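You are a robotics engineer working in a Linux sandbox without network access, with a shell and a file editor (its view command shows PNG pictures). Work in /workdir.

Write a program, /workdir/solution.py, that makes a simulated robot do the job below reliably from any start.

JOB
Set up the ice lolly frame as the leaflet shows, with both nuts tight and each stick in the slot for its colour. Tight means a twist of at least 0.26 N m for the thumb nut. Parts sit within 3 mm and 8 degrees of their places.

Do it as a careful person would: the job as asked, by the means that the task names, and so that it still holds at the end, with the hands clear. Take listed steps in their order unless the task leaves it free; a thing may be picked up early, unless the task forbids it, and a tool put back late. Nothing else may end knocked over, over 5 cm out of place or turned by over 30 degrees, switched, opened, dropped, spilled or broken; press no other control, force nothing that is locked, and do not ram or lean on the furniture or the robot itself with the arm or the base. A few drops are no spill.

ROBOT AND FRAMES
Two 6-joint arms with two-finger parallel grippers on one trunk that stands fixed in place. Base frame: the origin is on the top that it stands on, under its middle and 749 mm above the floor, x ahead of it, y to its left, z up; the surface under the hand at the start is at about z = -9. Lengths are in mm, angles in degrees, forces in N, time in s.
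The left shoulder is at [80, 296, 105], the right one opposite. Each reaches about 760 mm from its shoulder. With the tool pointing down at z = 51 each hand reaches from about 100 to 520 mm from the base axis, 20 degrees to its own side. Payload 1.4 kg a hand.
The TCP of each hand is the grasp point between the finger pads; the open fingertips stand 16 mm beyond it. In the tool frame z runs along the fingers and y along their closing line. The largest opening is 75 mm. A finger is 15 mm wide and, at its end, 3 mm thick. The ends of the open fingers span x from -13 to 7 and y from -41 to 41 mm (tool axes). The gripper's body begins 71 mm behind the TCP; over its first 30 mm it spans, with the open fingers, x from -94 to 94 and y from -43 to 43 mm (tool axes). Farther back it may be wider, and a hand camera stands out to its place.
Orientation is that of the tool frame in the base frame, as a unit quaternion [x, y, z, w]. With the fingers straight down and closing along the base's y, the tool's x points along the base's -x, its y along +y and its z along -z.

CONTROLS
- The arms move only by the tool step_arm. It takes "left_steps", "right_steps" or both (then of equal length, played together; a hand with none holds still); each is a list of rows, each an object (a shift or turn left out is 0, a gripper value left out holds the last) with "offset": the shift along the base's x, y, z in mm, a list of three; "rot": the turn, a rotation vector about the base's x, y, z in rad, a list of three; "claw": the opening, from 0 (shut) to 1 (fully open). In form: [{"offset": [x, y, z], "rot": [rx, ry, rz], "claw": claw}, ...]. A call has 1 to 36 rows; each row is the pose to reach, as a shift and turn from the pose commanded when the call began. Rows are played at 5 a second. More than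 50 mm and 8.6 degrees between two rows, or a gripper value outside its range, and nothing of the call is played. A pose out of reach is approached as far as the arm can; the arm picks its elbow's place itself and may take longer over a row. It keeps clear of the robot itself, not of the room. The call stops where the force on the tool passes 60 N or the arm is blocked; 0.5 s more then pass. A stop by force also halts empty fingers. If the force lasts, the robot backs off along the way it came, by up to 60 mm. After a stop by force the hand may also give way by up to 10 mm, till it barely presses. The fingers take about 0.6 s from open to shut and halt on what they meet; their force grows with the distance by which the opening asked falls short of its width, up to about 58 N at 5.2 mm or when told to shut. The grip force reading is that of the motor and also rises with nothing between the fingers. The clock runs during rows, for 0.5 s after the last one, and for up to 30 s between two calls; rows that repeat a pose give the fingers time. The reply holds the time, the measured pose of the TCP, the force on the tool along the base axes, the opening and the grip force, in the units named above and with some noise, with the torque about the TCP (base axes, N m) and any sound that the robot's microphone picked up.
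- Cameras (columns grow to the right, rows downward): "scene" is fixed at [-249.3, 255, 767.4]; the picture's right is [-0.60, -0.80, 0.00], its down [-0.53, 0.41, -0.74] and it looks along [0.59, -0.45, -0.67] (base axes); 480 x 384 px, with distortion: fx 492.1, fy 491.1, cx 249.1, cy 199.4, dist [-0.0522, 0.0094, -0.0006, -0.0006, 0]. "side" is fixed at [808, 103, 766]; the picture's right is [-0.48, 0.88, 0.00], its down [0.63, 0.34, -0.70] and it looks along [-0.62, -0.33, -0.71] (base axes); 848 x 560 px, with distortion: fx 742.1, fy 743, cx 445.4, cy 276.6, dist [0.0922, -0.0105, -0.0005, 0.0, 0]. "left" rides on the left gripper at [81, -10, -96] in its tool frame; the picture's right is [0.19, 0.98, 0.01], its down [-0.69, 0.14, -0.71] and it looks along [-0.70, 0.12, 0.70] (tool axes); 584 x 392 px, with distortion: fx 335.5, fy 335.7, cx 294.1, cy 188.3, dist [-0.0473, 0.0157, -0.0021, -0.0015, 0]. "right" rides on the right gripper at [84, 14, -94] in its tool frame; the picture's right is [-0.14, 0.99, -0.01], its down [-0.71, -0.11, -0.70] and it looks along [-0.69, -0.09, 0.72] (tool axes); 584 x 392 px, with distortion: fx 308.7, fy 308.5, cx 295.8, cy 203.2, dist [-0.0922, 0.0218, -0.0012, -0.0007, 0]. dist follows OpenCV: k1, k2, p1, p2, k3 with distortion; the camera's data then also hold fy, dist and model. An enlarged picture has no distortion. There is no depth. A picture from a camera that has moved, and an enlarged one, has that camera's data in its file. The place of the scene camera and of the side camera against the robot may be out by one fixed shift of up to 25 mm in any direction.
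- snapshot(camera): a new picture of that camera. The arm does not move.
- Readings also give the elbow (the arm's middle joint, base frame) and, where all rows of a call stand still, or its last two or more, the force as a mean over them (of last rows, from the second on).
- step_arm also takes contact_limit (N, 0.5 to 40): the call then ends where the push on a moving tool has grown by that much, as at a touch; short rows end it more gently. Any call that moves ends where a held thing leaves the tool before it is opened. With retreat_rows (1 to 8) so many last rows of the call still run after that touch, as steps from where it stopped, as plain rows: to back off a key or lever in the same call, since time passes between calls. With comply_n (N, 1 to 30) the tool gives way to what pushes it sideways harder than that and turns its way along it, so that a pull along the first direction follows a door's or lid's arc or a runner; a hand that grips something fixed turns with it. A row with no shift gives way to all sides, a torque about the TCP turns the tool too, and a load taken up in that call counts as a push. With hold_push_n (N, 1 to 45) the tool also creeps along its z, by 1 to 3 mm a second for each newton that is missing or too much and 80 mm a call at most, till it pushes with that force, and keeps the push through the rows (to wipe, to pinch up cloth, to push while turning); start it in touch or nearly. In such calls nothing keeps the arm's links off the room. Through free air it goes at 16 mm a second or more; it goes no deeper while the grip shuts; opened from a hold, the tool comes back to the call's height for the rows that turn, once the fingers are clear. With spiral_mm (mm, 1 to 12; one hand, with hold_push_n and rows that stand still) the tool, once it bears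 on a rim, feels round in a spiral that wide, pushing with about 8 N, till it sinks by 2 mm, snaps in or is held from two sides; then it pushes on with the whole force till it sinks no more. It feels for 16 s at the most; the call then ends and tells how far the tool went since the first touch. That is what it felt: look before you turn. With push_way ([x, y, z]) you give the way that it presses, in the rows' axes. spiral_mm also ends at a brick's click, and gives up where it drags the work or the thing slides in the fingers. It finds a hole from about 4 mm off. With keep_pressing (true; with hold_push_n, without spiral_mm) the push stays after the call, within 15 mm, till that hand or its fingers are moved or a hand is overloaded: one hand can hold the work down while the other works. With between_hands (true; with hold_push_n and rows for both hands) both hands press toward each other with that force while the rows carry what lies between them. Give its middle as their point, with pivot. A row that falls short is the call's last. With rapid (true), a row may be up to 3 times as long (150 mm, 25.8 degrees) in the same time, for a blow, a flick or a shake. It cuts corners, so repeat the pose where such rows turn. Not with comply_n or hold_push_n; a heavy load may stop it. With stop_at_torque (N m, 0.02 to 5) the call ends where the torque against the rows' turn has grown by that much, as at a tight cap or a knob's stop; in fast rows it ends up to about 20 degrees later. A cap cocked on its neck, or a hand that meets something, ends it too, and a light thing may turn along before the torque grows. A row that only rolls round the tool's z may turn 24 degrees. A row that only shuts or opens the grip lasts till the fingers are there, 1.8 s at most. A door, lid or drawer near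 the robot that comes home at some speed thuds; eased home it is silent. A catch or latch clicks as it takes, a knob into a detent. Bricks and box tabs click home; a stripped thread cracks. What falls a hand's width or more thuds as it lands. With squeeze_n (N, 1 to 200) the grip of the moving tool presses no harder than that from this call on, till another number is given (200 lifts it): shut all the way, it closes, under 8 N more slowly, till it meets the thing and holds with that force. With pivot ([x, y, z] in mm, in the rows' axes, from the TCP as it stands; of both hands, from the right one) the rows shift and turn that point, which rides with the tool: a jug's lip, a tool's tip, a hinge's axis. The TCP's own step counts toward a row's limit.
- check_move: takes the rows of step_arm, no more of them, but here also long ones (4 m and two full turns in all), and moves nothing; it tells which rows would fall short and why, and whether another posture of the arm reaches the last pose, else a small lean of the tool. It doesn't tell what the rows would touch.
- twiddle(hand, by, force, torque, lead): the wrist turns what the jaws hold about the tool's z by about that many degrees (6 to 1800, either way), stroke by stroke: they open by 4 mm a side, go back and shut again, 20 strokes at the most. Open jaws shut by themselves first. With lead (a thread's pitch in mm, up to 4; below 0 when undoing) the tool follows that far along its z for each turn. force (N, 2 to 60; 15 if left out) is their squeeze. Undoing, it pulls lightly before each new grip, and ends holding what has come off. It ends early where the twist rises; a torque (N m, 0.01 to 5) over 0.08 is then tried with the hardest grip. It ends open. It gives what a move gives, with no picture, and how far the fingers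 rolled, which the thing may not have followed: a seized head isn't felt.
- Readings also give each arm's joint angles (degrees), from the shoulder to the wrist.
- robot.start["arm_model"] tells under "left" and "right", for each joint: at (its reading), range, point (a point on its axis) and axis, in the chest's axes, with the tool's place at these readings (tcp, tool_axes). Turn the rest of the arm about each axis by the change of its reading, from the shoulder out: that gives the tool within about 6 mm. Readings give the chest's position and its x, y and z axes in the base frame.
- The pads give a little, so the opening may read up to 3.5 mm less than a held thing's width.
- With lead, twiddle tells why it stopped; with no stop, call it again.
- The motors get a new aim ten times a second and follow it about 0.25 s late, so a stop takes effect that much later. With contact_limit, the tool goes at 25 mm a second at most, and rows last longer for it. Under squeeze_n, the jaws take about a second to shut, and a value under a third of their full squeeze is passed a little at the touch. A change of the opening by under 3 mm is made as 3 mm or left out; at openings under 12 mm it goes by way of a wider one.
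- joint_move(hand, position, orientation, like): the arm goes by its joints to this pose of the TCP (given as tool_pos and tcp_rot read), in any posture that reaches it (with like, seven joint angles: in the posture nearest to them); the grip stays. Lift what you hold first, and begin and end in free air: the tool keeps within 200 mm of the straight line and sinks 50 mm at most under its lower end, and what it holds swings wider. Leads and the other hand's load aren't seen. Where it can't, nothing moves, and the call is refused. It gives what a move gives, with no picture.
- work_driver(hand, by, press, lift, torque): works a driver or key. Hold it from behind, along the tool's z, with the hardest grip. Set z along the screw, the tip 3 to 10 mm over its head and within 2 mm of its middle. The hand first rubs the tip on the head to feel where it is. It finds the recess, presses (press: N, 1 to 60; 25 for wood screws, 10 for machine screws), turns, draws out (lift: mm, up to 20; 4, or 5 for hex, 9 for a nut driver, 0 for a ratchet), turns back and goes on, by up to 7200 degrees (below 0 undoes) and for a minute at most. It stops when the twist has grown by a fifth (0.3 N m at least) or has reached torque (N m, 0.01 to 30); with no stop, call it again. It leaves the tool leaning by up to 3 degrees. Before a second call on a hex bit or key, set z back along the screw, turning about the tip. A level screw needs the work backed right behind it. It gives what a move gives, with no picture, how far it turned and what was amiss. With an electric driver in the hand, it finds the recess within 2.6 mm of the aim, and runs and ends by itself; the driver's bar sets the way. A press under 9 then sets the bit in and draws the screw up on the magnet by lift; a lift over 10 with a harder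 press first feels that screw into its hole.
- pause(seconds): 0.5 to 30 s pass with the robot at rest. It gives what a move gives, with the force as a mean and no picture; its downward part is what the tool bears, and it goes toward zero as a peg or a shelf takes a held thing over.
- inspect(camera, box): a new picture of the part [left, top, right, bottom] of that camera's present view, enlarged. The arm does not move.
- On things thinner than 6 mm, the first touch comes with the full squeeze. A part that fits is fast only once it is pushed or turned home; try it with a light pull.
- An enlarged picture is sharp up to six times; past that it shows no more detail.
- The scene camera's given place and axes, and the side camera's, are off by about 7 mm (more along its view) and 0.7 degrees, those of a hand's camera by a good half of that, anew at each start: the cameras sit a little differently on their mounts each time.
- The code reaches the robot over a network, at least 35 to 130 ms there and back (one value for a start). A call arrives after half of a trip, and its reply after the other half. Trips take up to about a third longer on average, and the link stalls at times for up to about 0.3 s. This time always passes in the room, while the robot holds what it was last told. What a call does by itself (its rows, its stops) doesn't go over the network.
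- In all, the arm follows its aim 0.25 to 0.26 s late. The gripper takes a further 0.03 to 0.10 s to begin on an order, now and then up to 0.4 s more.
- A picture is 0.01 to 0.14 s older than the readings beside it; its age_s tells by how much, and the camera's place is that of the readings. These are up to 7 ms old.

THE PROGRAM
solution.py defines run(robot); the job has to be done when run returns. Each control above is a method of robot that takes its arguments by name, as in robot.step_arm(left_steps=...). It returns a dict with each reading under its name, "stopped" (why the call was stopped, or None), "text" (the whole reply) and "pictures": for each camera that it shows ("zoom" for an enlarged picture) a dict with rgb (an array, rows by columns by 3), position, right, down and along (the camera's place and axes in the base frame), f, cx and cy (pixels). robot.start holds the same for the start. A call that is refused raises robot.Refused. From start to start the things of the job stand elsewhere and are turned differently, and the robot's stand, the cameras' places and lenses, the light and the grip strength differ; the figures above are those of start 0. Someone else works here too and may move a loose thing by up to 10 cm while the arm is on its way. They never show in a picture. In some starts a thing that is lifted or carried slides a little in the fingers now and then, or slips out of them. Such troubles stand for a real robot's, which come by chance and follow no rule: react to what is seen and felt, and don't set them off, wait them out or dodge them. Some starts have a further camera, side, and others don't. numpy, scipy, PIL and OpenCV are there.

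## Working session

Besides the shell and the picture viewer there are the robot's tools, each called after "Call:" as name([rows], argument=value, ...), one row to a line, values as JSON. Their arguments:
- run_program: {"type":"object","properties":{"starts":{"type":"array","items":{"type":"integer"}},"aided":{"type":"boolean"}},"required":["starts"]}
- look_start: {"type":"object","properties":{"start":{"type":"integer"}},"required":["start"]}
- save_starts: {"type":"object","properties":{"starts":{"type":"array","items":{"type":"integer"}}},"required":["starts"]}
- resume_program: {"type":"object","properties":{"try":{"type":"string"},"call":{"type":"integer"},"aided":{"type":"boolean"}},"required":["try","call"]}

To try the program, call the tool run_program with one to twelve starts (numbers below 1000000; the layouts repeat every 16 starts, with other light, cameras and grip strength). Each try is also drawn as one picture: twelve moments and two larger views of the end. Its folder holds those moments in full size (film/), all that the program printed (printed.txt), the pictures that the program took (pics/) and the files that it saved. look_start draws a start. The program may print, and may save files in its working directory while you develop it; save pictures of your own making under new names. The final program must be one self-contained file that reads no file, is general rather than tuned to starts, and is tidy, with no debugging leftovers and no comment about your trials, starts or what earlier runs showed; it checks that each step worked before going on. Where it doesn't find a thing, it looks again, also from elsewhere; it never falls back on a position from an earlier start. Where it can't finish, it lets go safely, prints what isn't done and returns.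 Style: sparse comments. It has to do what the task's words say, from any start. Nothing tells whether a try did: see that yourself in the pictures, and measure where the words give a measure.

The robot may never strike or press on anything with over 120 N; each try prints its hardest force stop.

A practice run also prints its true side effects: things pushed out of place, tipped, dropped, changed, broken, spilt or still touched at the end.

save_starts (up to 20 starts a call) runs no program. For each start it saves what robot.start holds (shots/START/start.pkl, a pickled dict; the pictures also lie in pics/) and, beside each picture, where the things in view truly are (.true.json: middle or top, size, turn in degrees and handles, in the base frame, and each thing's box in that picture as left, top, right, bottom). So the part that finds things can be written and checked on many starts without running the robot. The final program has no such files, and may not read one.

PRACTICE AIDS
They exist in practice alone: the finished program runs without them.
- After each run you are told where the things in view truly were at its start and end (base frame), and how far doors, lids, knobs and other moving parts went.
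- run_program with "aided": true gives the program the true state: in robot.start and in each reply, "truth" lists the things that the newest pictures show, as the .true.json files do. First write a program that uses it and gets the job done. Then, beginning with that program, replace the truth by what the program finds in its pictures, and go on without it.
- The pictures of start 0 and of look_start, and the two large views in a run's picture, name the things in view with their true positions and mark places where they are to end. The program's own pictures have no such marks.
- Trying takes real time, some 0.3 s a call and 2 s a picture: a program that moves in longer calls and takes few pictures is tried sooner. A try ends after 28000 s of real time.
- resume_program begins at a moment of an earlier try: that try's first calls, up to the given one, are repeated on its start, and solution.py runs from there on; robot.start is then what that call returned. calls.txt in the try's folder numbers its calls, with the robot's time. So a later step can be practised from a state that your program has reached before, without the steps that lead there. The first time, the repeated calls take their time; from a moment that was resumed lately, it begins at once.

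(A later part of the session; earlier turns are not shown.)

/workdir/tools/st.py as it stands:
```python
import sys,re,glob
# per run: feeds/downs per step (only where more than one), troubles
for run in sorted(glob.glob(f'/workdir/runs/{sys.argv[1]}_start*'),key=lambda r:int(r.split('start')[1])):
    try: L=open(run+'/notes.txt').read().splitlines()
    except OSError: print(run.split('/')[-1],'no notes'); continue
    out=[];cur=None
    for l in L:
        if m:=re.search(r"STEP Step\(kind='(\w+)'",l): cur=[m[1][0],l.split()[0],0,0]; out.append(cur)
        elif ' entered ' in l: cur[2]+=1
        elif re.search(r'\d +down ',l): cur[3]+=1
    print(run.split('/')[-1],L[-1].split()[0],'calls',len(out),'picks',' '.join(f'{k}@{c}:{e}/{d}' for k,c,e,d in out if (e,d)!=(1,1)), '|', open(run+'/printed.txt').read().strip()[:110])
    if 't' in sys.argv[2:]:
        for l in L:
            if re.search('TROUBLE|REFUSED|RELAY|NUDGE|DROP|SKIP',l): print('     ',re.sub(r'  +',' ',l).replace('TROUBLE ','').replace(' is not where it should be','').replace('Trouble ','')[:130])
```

Call:
run_program(starts=[133,139,57,138,144,145,146,147,148,149], aided=true)

```text
start 133: the program ran to its end; ended at 1334 s after 932 calls; force stops 0; side effects: none; picture: runs/043_start133/film.png
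truly, at the start (base frame, mm): mould stand middle [307.0, -234.0, 50.0], turned -93.0 degrees; mould rack middle [198.0, -228.0, -2.0], turned -82.0 degrees; slotted cover middle [420.0, -188.0, -2.0], turned -91.0 degrees; lolly mould middle [207.0, -26.0, 31.0], turned -92.0 degrees; red stick middle [222.0, -444.0, 49.0], turned -90.0 degrees; lolly mould middle [323.0, 113.0, 31.0], turned -101.0 degrees; green stick middle [291.0, -444.0, 49.0], turned -90.0 degrees; lolly mould middle [267.0, -18.0, 31.0], turned -71.0 degrees; yellow stick middle [358.0, -443.0, 49.0], turned -90.0 degrees; lolly mould middle [186.0, 58.0, 31.0], turned -93.0 degrees; yellow stick middle [394.0, -443.0, 49.0], turned -90.0 degrees; lolly mould middle [333.0, -21.0, 31.0], turned -90.0 degrees; green stick middle [325.0, -443.0, 49.0], turned -90.0 degrees; lolly mould middle [460.0, 58.0, 31.0], turned -72.0 degrees; red stick middle [254.0, -444.0, 49.0], turned -90.0 degrees; thumb nut middle [232.0, -565.0, 1.0], turned -92.0 degrees
truly, at the end (base frame, mm): mould stand middle [308.0, -234.0, 50.0], turned -93.0 degrees; mould rack middle [308.0, -234.0, 62.0], turned -93.0 degrees; slotted cover middle [307.0, -235.0, 89.0], turned -93.0 degrees; lolly mould middle [302.0, -340.0, 45.0], turned -85.0 degrees; red stick middle [302.0, -340.0, 82.0], turned -93.0 degrees; lolly mould middle [311.0, -170.0, 46.0], turned -108.0 degrees; green stick middle [310.0, -170.0, 82.0], turned -93.0 degrees; lolly mould middle [306.0, -254.0, 45.0], turned -61.0 degrees; yellow stick middle [306.0, -256.0, 82.0], turned -93.0 degrees; lolly mould middle [304.0, -298.0, 45.0], turned -96.0 degrees; yellow stick middle [308.0, -213.0, 82.0], turned -93.0 degrees; lolly mould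 middle [309.0, -212.0, 46.0], turned -98.0 degrees; green stick middle [304.0, -298.0, 82.0], turned -92.0 degrees; lolly mould middle [313.0, -128.0, 46.0], turned -64.0 degrees; red stick middle [312.0, -128.0, 82.0], turned -93.0 degrees; thumb nut middle [314.0, -90.0, 103.0], turned 70.0 degrees
The frame is set up.

start 139: the program ran to its end; ended at 1496 s after 1099 calls; force stops 0; side effects: none; picture: runs/043_start139/film.png
truly, at the start (base frame, mm): mould stand middle [329.0, -212.0, 44.0], turned -92.0 degrees; mould rack middle [188.0, -213.0, -5.0], turned -106.0 degrees; slotted cover middle [422.0, -223.0, -5.0], turned -92.0 degrees; lolly mould middle [82.0, -135.0, 26.0], turned -84.0 degrees; red stick middle [70.0, -438.0, 43.0], turned -93.0 degrees; lolly mould middle [163.0, 21.0, 26.0], turned -108.0 degrees; green stick middle [136.0, -442.0, 43.0], turned -93.0 degrees; lolly mould middle [267.0, -24.0, 26.0], turned -114.0 degrees; yellow stick middle [197.0, -446.0, 43.0], turned -93.0 degrees; lolly mould middle [296.0, 61.0, 26.0], turned -89.0 degrees; yellow stick middle [229.0, -447.0, 43.0], turned -93.0 degrees; lolly mould middle [351.0, -20.0, 26.0], turned -100.0 degrees; green stick middle [165.0, -444.0, 43.0], turned -93.0 degrees; lolly mould middle [415.0, -32.0, 26.0], turned -78.0 degrees; red stick middle [102.0, -440.0, 43.0], turned -93.0 degrees; thumb nut middle [165.0, -515.0, -2.0], turned -129.0 degrees
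truly, at the end (base frame, mm): mould stand middle [331.0, -202.0, 44.0], turned -92.0 degrees; mould rack middle [331.0, -203.0, 55.0], turned -92.0 degrees; slotted cover middle [330.0, -202.0, 80.0], turned -92.0 degrees; lolly mould middle [328.0, -300.0, 39.0], turned -86.0 degrees; red stick middle [327.0, -299.0, 73.0], turned -92.0 degrees; lolly mould middle [329.0, -262.0, 39.0], turned -109.0 degrees; green stick middle [328.0, -260.0, 73.0], turned -92.0 degrees; lolly mould middle [330.0, -222.0, 39.0], turned -112.0 degrees; yellow stick middle [329.0, -221.0, 73.0], turned -92.0 degrees; lolly mould middle [332.0, -145.0, 39.0], turned -86.0 degrees; yellow stick middle [331.0, -182.0, 73.0], turned -92.0 degrees; lolly mould middle [331.0, -184.0, 39.0], turned -107.0 degrees; green stick middle [332.0, -144.0, 73.0], turned -92.0 degrees; lolly mould middle [333.0, -106.0, 39.0], turned -77.0 degrees; red stick middle [333.0, -105.0, 73.0], turned -92.0 degrees; thumb nut middle [335.0, -69.0, 92.0], turned -174.0 degrees
The frame is set up.

start 57: the program ran to its end; ended at 1441 s after 1104 calls; force stops 0; side effects: none; picture: runs/043_start57/film.png
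truly, at the start (base frame, mm): mould stand middle [335.0, -181.0, 48.0], turned -81.0 degrees; mould rack middle [244.0, -174.0, -2.0], turned -79.0 degrees; slotted cover middle [420.0, -159.0, -2.0], turned -82.0 degrees; lolly mould middle [204.0, 14.0, 30.0], turned -87.0 degrees; red stick middle [240.0, -389.0, 47.0], turned -90.0 degrees; lolly mould middle [111.0, -45.0, 30.0], turned -94.0 degrees; green stick middle [305.0, -389.0, 47.0], turned -90.0 degrees; lolly mould middle [292.0, 19.0, 30.0], turned -73.0 degrees; yellow stick middle [369.0, -390.0, 47.0], turned -90.0 degrees; lolly mould middle [246.0, 113.0, 30.0], turned -73.0 degrees; yellow stick middle [402.0, -390.0, 47.0], turned -90.0 degrees; lolly mould middle [414.0, 51.0, 30.0], turned -110.0 degrees; green stick middle [337.0, -389.0, 47.0], turned -90.0 degrees; lolly mould middle [311.0, 110.0, 30.0], turned -77.0 degrees; red stick middle [272.0, -389.0, 47.0], turned -90.0 degrees; thumb nut middle [160.0, -398.0, 1.0], turned -51.0 degrees
truly, at the end (base frame, mm): mould stand middle [336.0, -173.0, 48.0], turned -81.0 degrees; mould rack middle [336.0, -173.0, 59.0], turned -81.0 degrees; slotted cover middle [336.0, -173.0, 85.0], turned -81.0 degrees; lolly mould middle [345.0, -232.0, 44.0], turned -86.0 degrees; red stick middle [321.0, -74.0, 78.0], turned -81.0 degrees; lolly mould middle [351.0, -272.0, 44.0], turned -96.0 degrees; green stick middle [326.0, -114.0, 78.0], turned -81.0 degrees; lolly mould middle [338.0, -192.0, 44.0], turned -78.0 degrees; yellow stick middle [339.0, -193.0, 78.0], turned -81.0 degrees; lolly mould middle [333.0, -153.0, 44.0], turned -76.0 degrees; yellow stick middle [332.0, -153.0, 78.0], turned -81.0 degrees; lolly mould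 middle [321.0, -74.0, 44.0], turned -114.0 degrees; green stick middle [344.0, -232.0, 78.0], turned -81.0 degrees; lolly mould middle [326.0, -113.0, 44.0], turned -75.0 degrees; red stick middle [350.0, -272.0, 78.0], turned -81.0 degrees; thumb nut middle [357.0, -307.0, 97.0], turned 12.0 degrees
The frame is set up.

start 138: the program ran to its end; ended at 1384 s after 915 calls; force stops 0; side effects: none; picture: runs/043_start138/film.png
truly, at the start (base frame, mm): mould stand middle [331.0, -194.0, 57.0], turned -87.0 degrees; mould rack middle [229.0, -206.0, 3.0], turned -81.0 degrees; slotted cover middle [428.0, -185.0, 3.0], turned -85.0 degrees; lolly mould middle [217.0, 3.0, 37.0], turned -85.0 degrees; green stick middle [308.0, -417.0, 56.0], turned -89.0 degrees; lolly mould middle [130.0, 39.0, 37.0], turned -87.0 degrees; yellow stick middle [378.0, -416.0, 56.0], turned -89.0 degrees; lolly mould middle [285.0, 22.0, 37.0], turned -83.0 degrees; red stick middle [237.0, -419.0, 56.0], turned -89.0 degrees; lolly mould middle [401.0, 129.0, 37.0], turned -105.0 degrees; red stick middle [272.0, -418.0, 56.0], turned -89.0 degrees; lolly mould middle [412.0, 25.0, 37.0], turned -90.0 degrees; yellow stick middle [413.0, -415.0, 56.0], turned -89.0 degrees; lolly mould middle [246.0, 121.0, 37.0], turned -83.0 degrees; green stick middle [343.0, -416.0, 56.0], turned -89.0 degrees; thumb nut middle [239.0, -509.0, 6.0], turned -82.0 degrees
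truly, at the end (base frame, mm): mould stand middle [322.0, -197.0, 57.0], turned -90.0 degrees; mould rack middle [322.0, -197.0, 69.0], turned -89.0 degrees; slotted cover middle [322.0, -196.0, 97.0], turned -89.0 degrees; lolly mould middle [323.0, -305.0, 52.0], turned -92.0 degrees; green stick middle [320.0, -88.0, 90.0], turned -89.0 degrees; lolly mould middle [322.0, -261.0, 52.0], turned -102.0 degrees; yellow stick middle [323.0, -262.0, 90.0], turned -90.0 degrees; lolly mould middle [322.0, -218.0, 52.0], turned -79.0 degrees; red stick middle [322.0, -218.0, 90.0], turned -90.0 degrees; lolly mould middle [320.0, -88.0, 52.0], turned -103.0 degrees; red stick middle [321.0, -174.0, 90.0], turned -90.0 degrees; lolly mould middle [321.0, -131.0, 52.0], turned -99.0 degrees; yellow stick middle [321.0, -131.0, 90.0], turned -90.0 degrees; lolly mould middle [321.0, -175.0, 52.0], turned -85.0 degrees; green stick middle [323.0, -305.0, 90.0], turned -89.0 degrees; thumb nut middle [321.0, -48.0, 110.0], turned 104.0 degrees
The frame is set up.

start 144: the program ran to its end; ended at 1327 s after 856 calls; force stops 0; side effects: none; picture: runs/043_start144/film.png
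truly, at the start (base frame, mm): mould stand middle [349.0, -218.0, 46.0], turned -89.0 degrees; mould rack middle [203.0, -227.0, -4.0], turned -84.0 degrees; slotted cover middle [434.0, -215.0, -4.0], turned -90.0 degrees; lolly mould middle [214.0, -19.0, 28.0], turned -81.0 degrees; green stick middle [303.0, -448.0, 45.0], turned -87.0 degrees; lolly mould middle [349.0, 108.0, 28.0], turned -114.0 degrees; yellow stick middle [368.0, -445.0, 45.0], turned -87.0 degrees; lolly mould middle [285.0, -28.0, 28.0], turned -116.0 degrees; red stick middle [237.0, -452.0, 45.0], turned -87.0 degrees; lolly mould middle [205.0, 52.0, 28.0], turned -73.0 degrees; red stick middle [270.0, -450.0, 45.0], turned -87.0 degrees; lolly mould middle [444.0, -14.0, 28.0], turned -90.0 degrees; yellow stick middle [401.0, -443.0, 45.0], turned -87.0 degrees; lolly mould middle [394.0, 45.0, 28.0], turned -108.0 degrees; green stick middle [335.0, -446.0, 45.0], turned -87.0 degrees; thumb nut middle [378.0, -523.0, -1.0], turned -75.0 degrees
truly, at the end (base frame, mm): mould stand middle [348.0, -218.0, 46.0], turned -89.0 degrees; mould rack middle [347.0, -219.0, 58.0], turned -89.0 degrees; slotted cover middle [347.0, -219.0, 84.0], turned -89.0 degrees; lolly mould middle [349.0, -321.0, 42.0], turned -78.0 degrees; green stick middle [345.0, -117.0, 77.0], turned -89.0 degrees; lolly mould middle [346.0, -117.0, 42.0], turned -115.0 degrees; yellow stick middle [348.0, -279.0, 77.0], turned -89.0 degrees; lolly mould middle [347.0, -280.0, 42.0], turned -118.0 degrees; red stick middle [347.0, -238.0, 77.0], turned -89.0 degrees; lolly mould middle [347.0, -240.0, 42.0], turned -79.0 degrees; red stick middle [346.0, -198.0, 77.0], turned -89.0 degrees; lolly mould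 middle [346.0, -158.0, 42.0], turned -90.0 degrees; yellow stick middle [346.0, -158.0, 77.0], turned -89.0 degrees; lolly mould middle [347.0, -199.0, 42.0], turned -111.0 degrees; green stick middle [348.0, -320.0, 77.0], turned -89.0 degrees; thumb nut middle [350.0, -356.0, 96.0], turned -96.0 degrees
The frame is set up.

start 145: the program ran to its end; ended at 1232 s after 780 calls; force stops 0; side effects: none; picture: runs/043_start145/film.png
truly, at the start (base frame, mm): mould stand middle [336.0, -172.0, 51.0], turned -87.0 degrees; mould rack middle [199.0, -177.0, 0.0], turned -99.0 degrees; slotted cover middle [438.0, -169.0, 0.0], turned -88.0 degrees; lolly mould middle [181.0, 10.0, 33.0], turned -83.0 degrees; red stick middle [253.0, -411.0, 50.0], turned -85.0 degrees; lolly mould middle [100.0, 53.0, 33.0], turned -74.0 degrees; green stick middle [319.0, -406.0, 50.0], turned -85.0 degrees; lolly mould middle [264.0, 21.0, 33.0], turned -97.0 degrees; yellow stick middle [384.0, -400.0, 50.0], turned -85.0 degrees; lolly mould middle [180.0, 79.0, 33.0], turned -94.0 degrees; yellow stick middle [417.0, -398.0, 50.0], turned -85.0 degrees; lolly mould middle [341.0, 31.0, 33.0], turned -77.0 degrees; green stick middle [351.0, -403.0, 50.0], turned -85.0 degrees; lolly mould middle [423.0, 36.0, 33.0], turned -58.0 degrees; red stick middle [286.0, -409.0, 50.0], turned -85.0 degrees; thumb nut middle [108.0, -467.0, 3.0], turned -92.0 degrees
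truly, at the end (base frame, mm): mould stand middle [336.0, -172.0, 51.0], turned -87.0 degrees; mould rack middle [335.0, -172.0, 62.0], turned -87.0 degrees; slotted cover middle [335.0, -173.0, 88.0], turned -87.0 degrees; lolly mould middle [339.0, -274.0, 46.0], turned -84.0 degrees; red stick middle [330.0, -72.0, 81.0], turned -87.0 degrees; lolly mould middle [334.0, -152.0, 46.0], turned -81.0 degrees; green stick middle [332.0, -112.0, 81.0], turned -87.0 degrees; lolly mould middle [338.0, -233.0, 46.0], turned -102.0 degrees; yellow stick middle [335.0, -194.0, 81.0], turned -88.0 degrees; lolly mould middle [336.0, -193.0, 46.0], turned -92.0 degrees; yellow stick middle [334.0, -153.0, 81.0], turned -87.0 degrees; lolly mould middle [332.0, -112.0, 46.0], turned -85.0 degrees; green stick middle [337.0, -233.0, 81.0], turned -87.0 degrees; lolly mould middle [330.0, -71.0, 46.0], turned -55.0 degrees; red stick middle [339.0, -274.0, 81.0], turned -87.0 degrees; thumb nut middle [329.0, -34.0, 101.0], turned 124.0 degrees
The frame is set up.

start 146: the program ran to its end; ended at 1175 s after 765 calls; force stops 0; side effects: none; picture: runs/043_start146/film.png
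truly, at the start (base frame, mm): mould stand middle [353.0, -184.0, 59.0], turned -85.0 degrees; mould rack middle [215.0, -189.0, 5.0], turned -75.0 degrees; slotted cover middle [442.0, -134.0, 5.0], turned -82.0 degrees; lolly mould middle [194.0, 17.0, 40.0], turned -78.0 degrees; green stick middle [322.0, -409.0, 58.0], turned -84.0 degrees; lolly mould middle [151.0, 81.0, 40.0], turned -85.0 degrees; yellow stick middle [390.0, -402.0, 58.0], turned -84.0 degrees; lolly mould middle [282.0, 22.0, 40.0], turned -96.0 degrees; red stick middle [252.0, -416.0, 58.0], turned -84.0 degrees; lolly mould middle [210.0, 114.0, 40.0], turned -73.0 degrees; red stick middle [285.0, -412.0, 58.0], turned -84.0 degrees; lolly mould middle [350.0, 44.0, 40.0], turned -88.0 degrees; yellow stick middle [428.0, -399.0, 58.0], turned -84.0 degrees; lolly mould middle [318.0, 113.0, 40.0], turned -81.0 degrees; green stick middle [355.0, -406.0, 58.0], turned -84.0 degrees; thumb nut middle [219.0, -489.0, 8.0], turned -82.0 degrees
truly, at the end (base frame, mm): mould stand middle [352.0, -184.0, 59.0], turned -85.0 degrees; mould rack middle [351.0, -184.0, 71.0], turned -85.0 degrees; slotted cover middle [351.0, -183.0, 99.0], turned -85.0 degrees; lolly mould middle [360.0, -293.0, 54.0], turned -77.0 degrees; green stick middle [342.0, -74.0, 92.0], turned -85.0 degrees; lolly mould middle [356.0, -249.0, 54.0], turned -86.0 degrees; yellow stick middle [345.0, -118.0, 92.0], turned -85.0 degrees; lolly mould middle [353.0, -206.0, 54.0], turned -105.0 degrees; red stick middle [352.0, -205.0, 92.0], turned -85.0 degrees; lolly mould middle [349.0, -162.0, 54.0], turned -76.0 degrees; red stick middle [349.0, -162.0, 92.0], turned -85.0 degrees; lolly mould middle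 [347.0, -119.0, 54.0], turned -87.0 degrees; yellow stick middle [356.0, -248.0, 92.0], turned -85.0 degrees; lolly mould middle [343.0, -75.0, 54.0], turned -82.0 degrees; green stick middle [360.0, -292.0, 92.0], turned -85.0 degrees; thumb nut middle [340.0, -36.0, 113.0], turned -102.0 degrees
The frame is set up.

start 147: the program ran to its end; ended at 1394 s after 898 calls; force stops 0; side effects: none; picture: runs/043_start147/film.png
truly, at the start (base frame, mm): mould stand middle [353.0, 108.0, 48.0], turned -106.0 degrees; mould rack middle [227.0, 152.0, -2.0], turned -110.0 degrees; slotted cover middle [446.0, 101.0, -2.0], turned -102.0 degrees; lolly mould middle [246.0, 366.0, 30.0], turned -114.0 degrees; red stick middle [194.0, -61.0, 46.0], turned -104.0 degrees; lolly mould middle [163.0, 368.0, 30.0], turned -127.0 degrees; green stick middle [257.0, -77.0, 46.0], turned -104.0 degrees; lolly mould middle [499.0, 304.0, 30.0], turned -112.0 degrees; yellow stick middle [320.0, -92.0, 46.0], turned -104.0 degrees; lolly mould middle [353.0, 335.0, 30.0], turned -74.0 degrees; yellow stick middle [351.0, -100.0, 46.0], turned -104.0 degrees; lolly mould middle [425.0, 300.0, 30.0], turned -117.0 degrees; green stick middle [288.0, -85.0, 46.0], turned -104.0 degrees; lolly mould middle [414.0, 388.0, 30.0], turned -83.0 degrees; red stick middle [226.0, -69.0, 46.0], turned -104.0 degrees; thumb nut middle [94.0, -75.0, 1.0], turned -116.0 degrees
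truly, at the end (base frame, mm): mould stand middle [353.0, 108.0, 48.0], turned -106.0 degrees; mould rack middle [352.0, 108.0, 59.0], turned -106.0 degrees; slotted cover middle [352.0, 108.0, 84.0], turned -106.0 degrees; lolly mould middle [323.0, 13.0, 43.0], turned -139.0 degrees; red stick middle [380.0, 205.0, 78.0], turned -106.0 degrees; lolly mould middle [368.0, 166.0, 43.0], turned -160.0 degrees; green stick middle [368.0, 166.0, 78.0], turned -106.0 degrees; lolly mould middle [379.0, 204.0, 43.0], turned -102.0 degrees; yellow stick middle [357.0, 128.0, 78.0], turned -106.0 degrees; lolly mould middle [335.0, 51.0, 43.0], turned -91.0 degrees; yellow stick middle [346.0, 90.0, 78.0], turned -107.0 degrees; lolly mould middle [346.0, 89.0, 43.0], turned -133.0 degrees; green stick middle [335.0, 51.0, 78.0], turned -106.0 degrees; lolly mould middle [357.0, 128.0, 43.0], turned -101.0 degrees; red stick middle [324.0, 13.0, 78.0], turned -106.0 degrees; thumb nut middle [391.0, 239.0, 97.0], turned -167.0 degrees
The frame is set up.

start 148: the program ran to its end; ended at 1212 s after 778 calls; force stops 0; side effects: none; picture: runs/043_start148/film.png
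truly, at the start (base frame, mm): mould stand middle [286.0, -254.0, 53.0], turned -101.0 degrees; mould rack middle [182.0, -247.0, 3.0], turned -111.0 degrees; slotted cover middle [367.0, -284.0, 3.0], turned -100.0 degrees; lolly mould middle [135.0, -48.0, 35.0], turned -112.0 degrees; red stick middle [122.0, -442.0, 52.0], turned -100.0 degrees; lolly mould middle [160.0, 26.0, 35.0], turned -100.0 degrees; yellow stick middle [251.0, -464.0, 52.0], turned -100.0 degrees; lolly mould middle [230.0, -47.0, 35.0], turned -126.0 degrees; green stick middle [187.0, -453.0, 52.0], turned -100.0 degrees; lolly mould middle [255.0, 28.0, 35.0], turned -136.0 degrees; green stick middle [219.0, -459.0, 52.0], turned -100.0 degrees; lolly mould middle [410.0, -59.0, 35.0], turned -131.0 degrees; yellow stick middle [284.0, -470.0, 52.0], turned -100.0 degrees; lolly mould middle [328.0, -1.0, 35.0], turned -92.0 degrees; red stick middle [154.0, -447.0, 52.0], turned -100.0 degrees; thumb nut middle [33.0, -515.0, 6.0], turned -102.0 degrees
truly, at the end (base frame, mm): mould stand middle [287.0, -255.0, 53.0], turned -100.0 degrees; mould rack middle [287.0, -255.0, 65.0], turned -100.0 degrees; slotted cover middle [286.0, -255.0, 91.0], turned -101.0 degrees; lolly mould middle [268.0, -355.0, 49.0], turned -120.0 degrees; red stick middle [267.0, -355.0, 84.0], turned -100.0 degrees; lolly mould middle [283.0, -275.0, 49.0], turned -110.0 degrees; yellow stick middle [275.0, -315.0, 84.0], turned -101.0 degrees; lolly mould middle [275.0, -315.0, 49.0], turned -124.0 degrees; green stick middle [290.0, -234.0, 84.0], turned -100.0 degrees; lolly mould middle [290.0, -235.0, 49.0], turned -137.0 degrees; green stick middle [282.0, -275.0, 84.0], turned -101.0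 degrees; lolly mould middle [305.0, -156.0, 49.0], turned -136.0 degrees; yellow stick middle [297.0, -195.0, 84.0], turned -100.0 degrees; lolly mould middle [298.0, -195.0, 49.0], turned -89.0 degrees; red stick middle [304.0, -156.0, 84.0], turned -101.0 degrees; thumb nut middle [312.0, -119.0, 103.0], turned -86.0 degrees
The frame is set up.

start 149: the program ran to its end; ended at 1211 s after 782 calls; force stops 0; side effects: none; picture: runs/043_start149/film.png
truly, at the start (base frame, mm): mould stand middle [307.0, -234.0, 50.0], turned -93.0 degrees; mould rack middle [198.0, -228.0, -2.0], turned -82.0 degrees; slotted cover middle [420.0, -188.0, -2.0], turned -91.0 degrees; lolly mould middle [207.0, -26.0, 31.0], turned -92.0 degrees; red stick middle [222.0, -444.0, 49.0], turned -90.0 degrees; lolly mould middle [323.0, 113.0, 31.0], turned -101.0 degrees; green stick middle [291.0, -444.0, 49.0], turned -90.0 degrees; lolly mould middle [267.0, -18.0, 31.0], turned -71.0 degrees; yellow stick middle [358.0, -443.0, 49.0], turned -90.0 degrees; lolly mould middle [186.0, 58.0, 31.0], turned -93.0 degrees; yellow stick middle [394.0, -443.0, 49.0], turned -90.0 degrees; lolly mould middle [333.0, -21.0, 31.0], turned -90.0 degrees; green stick middle [325.0, -443.0, 49.0], turned -90.0 degrees; lolly mould middle [460.0, 58.0, 31.0], turned -72.0 degrees; red stick middle [254.0, -444.0, 49.0], turned -90.0 degrees; thumb nut middle [232.0, -565.0, 1.0], turned -92.0 degrees
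truly, at the end (base frame, mm): mould stand middle [307.0, -234.0, 50.0], turned -93.0 degrees; mould rack middle [307.0, -234.0, 62.0], turned -93.0 degrees; slotted cover middle [306.0, -234.0, 89.0], turned -93.0 degrees; lolly mould middle [301.0, -340.0, 46.0], turned -80.0 degrees; red stick middle [301.0, -340.0, 82.0], turned -93.0 degrees; lolly mould middle [310.0, -170.0, 46.0], turned -102.0 degrees; green stick middle [308.0, -170.0, 82.0], turned -93.0 degrees; lolly mould middle [304.0, -255.0, 46.0], turned -57.0 degrees; yellow stick middle [305.0, -254.0, 82.0], turned -93.0 degrees; lolly mould middle [303.0, -297.0, 46.0], turned -95.0 degrees; yellow stick middle [306.0, -212.0, 82.0], turned -93.0 degrees; lolly mould middle [307.0, -212.0, 46.0], turned -88.0 degrees; green stick middle [303.0, -297.0, 82.0], turned -93.0 degrees; lolly mould middle [311.0, -128.0, 46.0], turned -66.0 degrees; red stick middle [310.0, -127.0, 82.0], turned -93.0 degrees; thumb nut middle [313.0, -90.0, 103.0], turned 63.0 degrees
The frame is set up.
```

```bash
cd /workdir; python3 tools/st.py 043 t; for r in runs/043_*; do echo -n "$r: "; grep -E ' reached ' $r/notes.txt | awk '{printf "%s:%s/%s ", $1, $3, substr($4,1,1)}'; echo; done
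```

```text
043_start57 1104 calls 16 picks r@46:1/2 c@237:1/2 | The frame is set up.
      75 Lost the rack
043_start133 932 calls 16 picks c@223:4/3 s@778:3/1 | The frame is set up.
043_start138 915 calls 16 picks c@215:1/2 n@250:2/1 s@825:4/1 | The frame is set up.
043_start139 1099 calls 16 picks r@45:1/2 | The frame is set up.
      74 Lost the rack
043_start144 856 calls 16 picks  | The frame is set up.
      60 the leaflet was not found
043_start145 780 calls 16 picks  | The frame is set up.
043_start146 765 calls 16 picks c@211:1/2 | The frame is set up.
043_start147 898 calls 18 picks m@195:2/1 c@225:0/0 n@298:0/0 n@314:1/2 | The frame is set up.
      229 Lost the stand
      303 Lost the nut
043_start148 778 calls 16 picks c@206:1/2 n@264:3/2 | The frame is set up.
043_start149 782 calls 16 picks c@210:1/2 | The frame is set up.
runs/043_start133: 487:0.20/N 592:0.26/p 635:0.30/N 706:0.48/p 736:0.31/p 763:0.40/p 
runs/043_start138: 518:0.21/N 570:0.12/N 595:0.13/N 714:0.64/N 737:0.51/s 
runs/043_start139: 445:0.16/N 466:0.21/N 524:0.14/N 588:0.32/p 621:0.30/N 660:0.30/N 713:0.34/N 764:0.42/N 815:0.46/N 866:0.45/p 898:0.33/p 937:0.42/p 
runs/043_start144: 511:0.21/N 637:0.40/N 680:0.53/N 702:0.58/N 
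runs/043_start145: 455:0.20/N 531:0.15/N 576:0.54/N 619:0.57/N 
runs/043_start146: 460:0.22/N 513:0.12/N 542:0.15/N 588:0.65/N 610:0.68/N 
runs/043_start147: 561:0.21/N 643:0.20/N 664:0.27/p 723:0.75/N 745:0.67/N 
runs/043_start148: 511:0.20/N 571:0.53/N 623:0.48/p 
runs/043_start149: 458:0.21/N 528:0.09/N 595:0.53/N 621:0.54/N 
runs/043_start57: 469:0.21/N 517:0.09/N 580:0.28/N 617:0.35/p 644:0.25/N 671:0.27/N 700:0.29/N 731:0.32/N 764:0.35/N 807:0.39/N 868:0.52/N 903:0.43/p 939:0.45/p 
```

```bash
cd /workdir && ls && wc -l src/*.py && cat tools/tt.sh && bash tools/tt.sh 043_start57 | head -100
```

```text
build.py
exp
pics
runs
shots
solution.py
src
start0
tools
   287 src/a_geom.py
   211 src/b_arm.py
   407 src/c_vision.py
   137 src/d_motion.py
   289 src/e_survey.py
   469 src/f_hand.py
   225 src/g_job.py
  2025 total
grep -E " (tighten|reached|stroke|TROUBLE|OUT|REFUSED) " /workdir/runs/$1/notes.txt | sed 's/  */ /g; s/\[ /[/g; s/ tighten//' | cut -c1-120
75 TROUBLE Lost the rack is not where it should be
329 stroke 204.53 5.66 False 24.40 [4.3 -1.1 0.8 0. 0.13 0.07]
335 stroke 204.25 4.93 False 24.40 [5. -0.2 -0.6 -0.06 0.06 0.08]
341 stroke 204.71 4.08 False 24.40 [0.1 -0.8 -0.9 -0.08 -0.03 0.03]
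347 stroke 204.30 3.47 False 24.70 [4.2 -0.6 0.8 -0.08 0.12 0.05]
353 stroke 204.61 2.84 False 24.80 [5.8 -1.7 0.9 -0.03 0.21 0.05]
359 stroke 204.58 2.31 False 24.40 [0.9 -1.6 0.5 -0.1 -0.14 0.07]
370 stroke 204.42 5.66 False 24.40 [4.5 2.8 4.9 -0.12 0.01 0.07]
376 stroke 204.52 5.20 False 24.60 [-1.5 -2.1 0.1 0.03 -0.06 -0.02]
382 stroke 204.29 4.20 False 24.80 [2.1 2.2 1.7 -0.01 -0.06 0.07]
388 stroke 204.34 3.27 False 24.70 [4.4 2.9 4. -0.08 -0.01 0.05]
394 stroke 204.52 3.01 False 24.40 [2.8 2.5 0.8 0.01 -0.13 0.12]
412 stroke 204.19 2.07 False 24.30 [3.2 2.3 2.5 -0.03 -0.12 0.07]
430 stroke 204.29 1.62 False 24.30 [3.9 1.8 2.9 -0.07 0.1 0.04]
448 stroke 204.30 1.22 False 24.60 [2.9 3.3 1.7 0.05 -0.08 0.07]
459 stroke 92.92 0.29 True 24.60 [1.3 -0.5 0. 0.02 0.09 0.24]
464 1.50 3 [3.3 3.1 7.1 0.08 0.13 0.12] -0.16 0.32 -0.19 0.26
466 3.00 3 [3.3 2.8 6.3 -0.01 0.14 0.18] -0.13 0.43 -0.06 1.07
468 4.50 3 [0.2 -1.2 2.6 -0.07 0.2 0.23] 0.06 0.48 -0.15 2.47
469 reached 0.21 None
492 stroke 204.30 1.43 False 24.30 [4.8 -1.8 3. -0.03 0.28 0.12]
499 stroke 30.90 0.83 True 24.60 [-4.8 0.1 -0.4 -0.12 -0.18 0.18]
504 1.50 20 [-1.1 -1. 23.8 -0.02 0.05 0.06] -0.03 3.45 0.17 0.67
506 3.00 20 [-1.3 0.1 24. 0. 0. 0.07] -0.04 3.66 0.53 2.25
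508 4.50 20 [-0.9 -0.2 24.8 0.11 0.03 0.1 ] 0.07 3.35 0.19 3.90
510 6.00 20 [1.3 1. 23.7 -0.11 0.04 0.08] -0.04 3.64 0.68 5.63
512 7.50 20 [0.9 0.2 23.5 -0.03 0.1 0.06] 0.04 3.36 0.81 6.85
514 9.00 20 [-0.8 0.6 24. -0.02 0.06 0.04] -0.01 3.13 0.80 8.13
516 10.50 20 [-1. -0.2 22.2 0.09 -0.07 0.11] 0.04 3.45 1.39 9.84
517 reached 0.09 None
534 stroke 187.83 0.77 True 24.30 [-3.3 0.1 1. -0.01 -0.13 0.25]
539 1.50 20 [-0.8 -1.8 23.1 0.15 0.14 0.19] 0.08 4.03 0.33 0.31
541 3.00 20 [-0.5 -1. 23.3 0.04 0.15 0.2 ] 0.01 4.02 0.34 1.51
543 4.50 20 [0.6 -0.9 23.4 0.07 0.03 0.22] -0.06 4.04 0.93 3.10
545 6.00 20 [0.7 -0.8 23. 0.12 -0.01 0.21] -0.07 4.21 1.73 4.70
547 7.50 20 [1.4 -0.8 22.9 0.06 0.09 0.14] -0.17 4.30 1.73 6.29
549 9.00 20 [1.6 -1. 23.3 0.13 0.15 0.18] -0.07 4.39 1.67 7.75
551 10.50 20 [0.9 -0.8 23.5 0.13 0.14 0.18] 0.86 4.48 0.48 9.04
553 12.00 20 [0.7 -0.7 23.4 0.13 0.18 0.21] 0.91 4.57 -0.89 10.66
555 13.50 20 [2. -0.9 23.3 0.04 0.16 0.21] 0.89 4.76 -0.39 12.31
557 15.00 20 [1.1 0. 24.2 0.04 0.19 0.18] 0.82 4.87 -0.56 13.59
559 16.50 20 [-0.1 -0.4 23.4 0.12 0.16 0.18] 0.66 4.77 -0.44 14.94
561 18.00 20 [0.5 -1.8 22.1 0.14 0.14 0.24] 0.65 5.06 -0.40 16.55
563 19.50 20 [1.7 -1.6 22.3 0.15 0.13 0.25] 0.69 5.35 -0.07 17.79
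565 21.00 20 [1.2 -0.3 22.4 -0.07 0.06 0.27] 0.31 5.25 -0.00 19.39
567 22.50 20 [1.3 -0.2 21.9 0.12 0.1 0.28] 0.57 5.45 -0.02 20.83
569 24.00 20 [1.8 -0.9 21. 0.2 0.19 0.27] 0.23 4.84 -0.27 22.32
571 25.50 20 [1.7 -1.3 21.1 0.15 0.18 0.28] -0.03 5.13 0.14 24.13
573 27.00 20 [1.2 -0.9 21.2 0.2 0.07 0.27] 0.04 4.89 0.03 25.32
575 28.50 20 [1.8 -0.6 20.7 0.08 0.16 0.27] -0.27 5.22 0.27 26.66
577 30.00 20 [0.1 -0.8 20.5 0.15 0.12 0.27] -0.08 4.70 0.25 28.41
579 31.50 20 [0.6 -0.3 19.8 0.16 0.08 0.24] -0.04 4.92 0.34 29.80
580 reached 0.28 None
585 stroke 0.18 -0.06 True 24.40 [1.98 0.3 0.74 -0.02 -0.15 -0.09]
590 1.50 20 [-0.9 0.3 21. -0.09 -0.09 0.07] 0.03 3.79 0.60 0.76
592 3.00 20 [0.3 -1.3 21.3 0.01 -0.08 0.07] -0.04 3.59 1.90 2.08
594 4.50 20 [-1.4 -1.4 22.3 0. -0.08 0.18] 0.00 4.11 1.36 3.43
596 6.00 20 [-0.3 -1.7 21.2 0.16 0.04 0.27] -0.05 3.81 1.96 4.31
598 7.50 20 [-0.9 -0.9 19.9 -0.09 -0.12 0.32] -0.11 3.30 2.24 5.59
600 9.00 20 [-1.4 -1.5 20.5 0.01 -0.15 0.36] -0.14 3.32 2.43 7.12
602 10.50 20 [-1.7 -2.3 21.4 0.17 -0.24 0.35] -0.14 3.57 2.20 8.41
604 12.00 20 [-1.5 -1.5 21.8 -0.02 -0.13 0.35] -0.34 3.65 2.44 9.86
606 13.50 20 [-1.6 -0.7 21.8 -0.03 -0.05 0.32] -0.24 3.92 1.58 11.15
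608 15.00 20 [-2.3 -0.8 21.8 -0.06 -0.13 0.3 ] -0.27 3.76 1.27 12.59
610 16.50 20 [-0.4 0.8 23.7 -0.13 0.04 0.24] -0.26 3.96 1.48 14.20
612 18.00 20 [-1.7 -1.3 21. 0.11 -0.13 0.36] -0.27 3.99 2.10 15.52
614 19.50 20 [-0.6 -0.7 22.3 0.05 -0.02 0.33] -0.25 4.07 2.23 17.07
616 21.00 20 [-0.1 0.1 22.2 -0.19 -0.05 0.39] -0.32 4.48 4.25 18.64
617 reached 0.35 pads
622 stroke -0.00 -0.09 True 24.80 [0.17 0.3 -0.02 -0.1 0.05 -0.03]
627 1.50 12 [2. -0.1 16.4 -0.07 0.17 0.14] -0.15 1.94 0.49 0.35
629 3.00 12 [1.8 -0.2 18.6 -0.01 0.18 0.25] -0.24 2.31 0.28 0.84
631 4.50 12 [1.7 -0.6 16.8 -0.1 0.21 0.25] -0.36 2.21 0.76 2.50
633 6.00 12 [-0.6 -1. 12.7 -0.11 0.17 0.21] -0.33 2.32 1.08 4.10
635 7.50 12 [-1.4 -1.2 12.9 -0.11 0.06 0.24] -0.25 2.32 1.38 5.61
637 9.00 12 [-1.9 -0.3 10.9 -0.16 0.09 0.2 ] -0.41 2.43 2.22 7.29
639 10.50 12 [-2. -1.2 12. -0.01 0. 0.15] -0.19 2.83 1.51 9.23
641 12.00 12 [-1.3 -1.6 11.5 0.05 0.06 0.11] -0.42 2.91 2.61 11.09
643 13.50 12 [-1. -0.5 11. 0.03 0.04 0.11] -0.31 3.03 1.65 12.58
644 reached 0.25 None
649 stroke 0.13 0.08 True 24.80 [-2.18 -0.23 -0.34 0. -0.09 0.06]
654 1.50 12 [-2.4 -2.5 15.1 0.12 -0.1 0.17] -0.17 1.92 -0.17 0.39
656 3.00 12 [0.7 -0.9 13.9 -0.07 0.02 0.26] -0.24 2.02 -0.30 1.05
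658 4.50 12 [-0.3 -1. 12.2 -0.01 0.06 0.27] -0.30 1.87 0.41 2.59
660 6.00 12 [0. 0. 15.3 -0.1 -0.07 0.22] -0.34 2.22 0.33 4.48
662 7.50 12 [1.5 -1.1 16.1 0.14 -0.09 0.22] -0.29 2.51 0.55 6.19
664 9.00 12 [1.3 -0.2 15.7 0.09 -0.13 0.2 ] -0.37 2.60 1.50 7.64
666 10.50 12 [-2.8 -1.2 11.3 0.04 -0.04 0.19] -0.30 2.63 0.82 9.24
668 12.00 12 [-2.5 -1.7 10.9 -0.01 -0.04 0.08] -0.24 2.77 1.18 11.22
670 13.50 12 [-3.2 -2.2 10.7 -0.03 -0.24 0.13] -0.26 2.89 0.68 12.90
671 reached 0.27 None
676 stroke -0.13 -0.08 True 24.80 [-0.49 0.36 0.36 0.04 -0.05 0.04]
681 1.50 12 [-2.1 -0.7 16.4 0.12 -0.19 0.24] -0.05 1.85 0.17 0.14
683 3.00 12 [-1.2 -0.9 13.4 0.09 -0.09 0.32] -0.19 1.77 -0.26 1.05
685 4.50 12 [2.6 1. 16.6 -0.09 0.08 0.25] -0.20 1.66 0.29 2.43
687 6.00 12 [-1.4 -0.2 12.4 0.01 0.01 0.23] -0.16 1.89 0.26 3.91
689 7.50 12 [2.8 -1. 13.4 -0.02 -0.06 0.23] -0.24 1.98 1.37 5.72
691 9.00 12 [-1.8 -0.6 11.1 -0.07 -0.01 0.22] -0.26 2.18 1.29 7.09
693 10.50 12 [2. 0.4 13.4 -0.12 0. 0.18] -0.33 2.28 1.60 8.94
695 12.00 12 [0.3 0.3 12.5 -0.01 -0.23 0.15] -0.16 2.60 1.28 10.62
```

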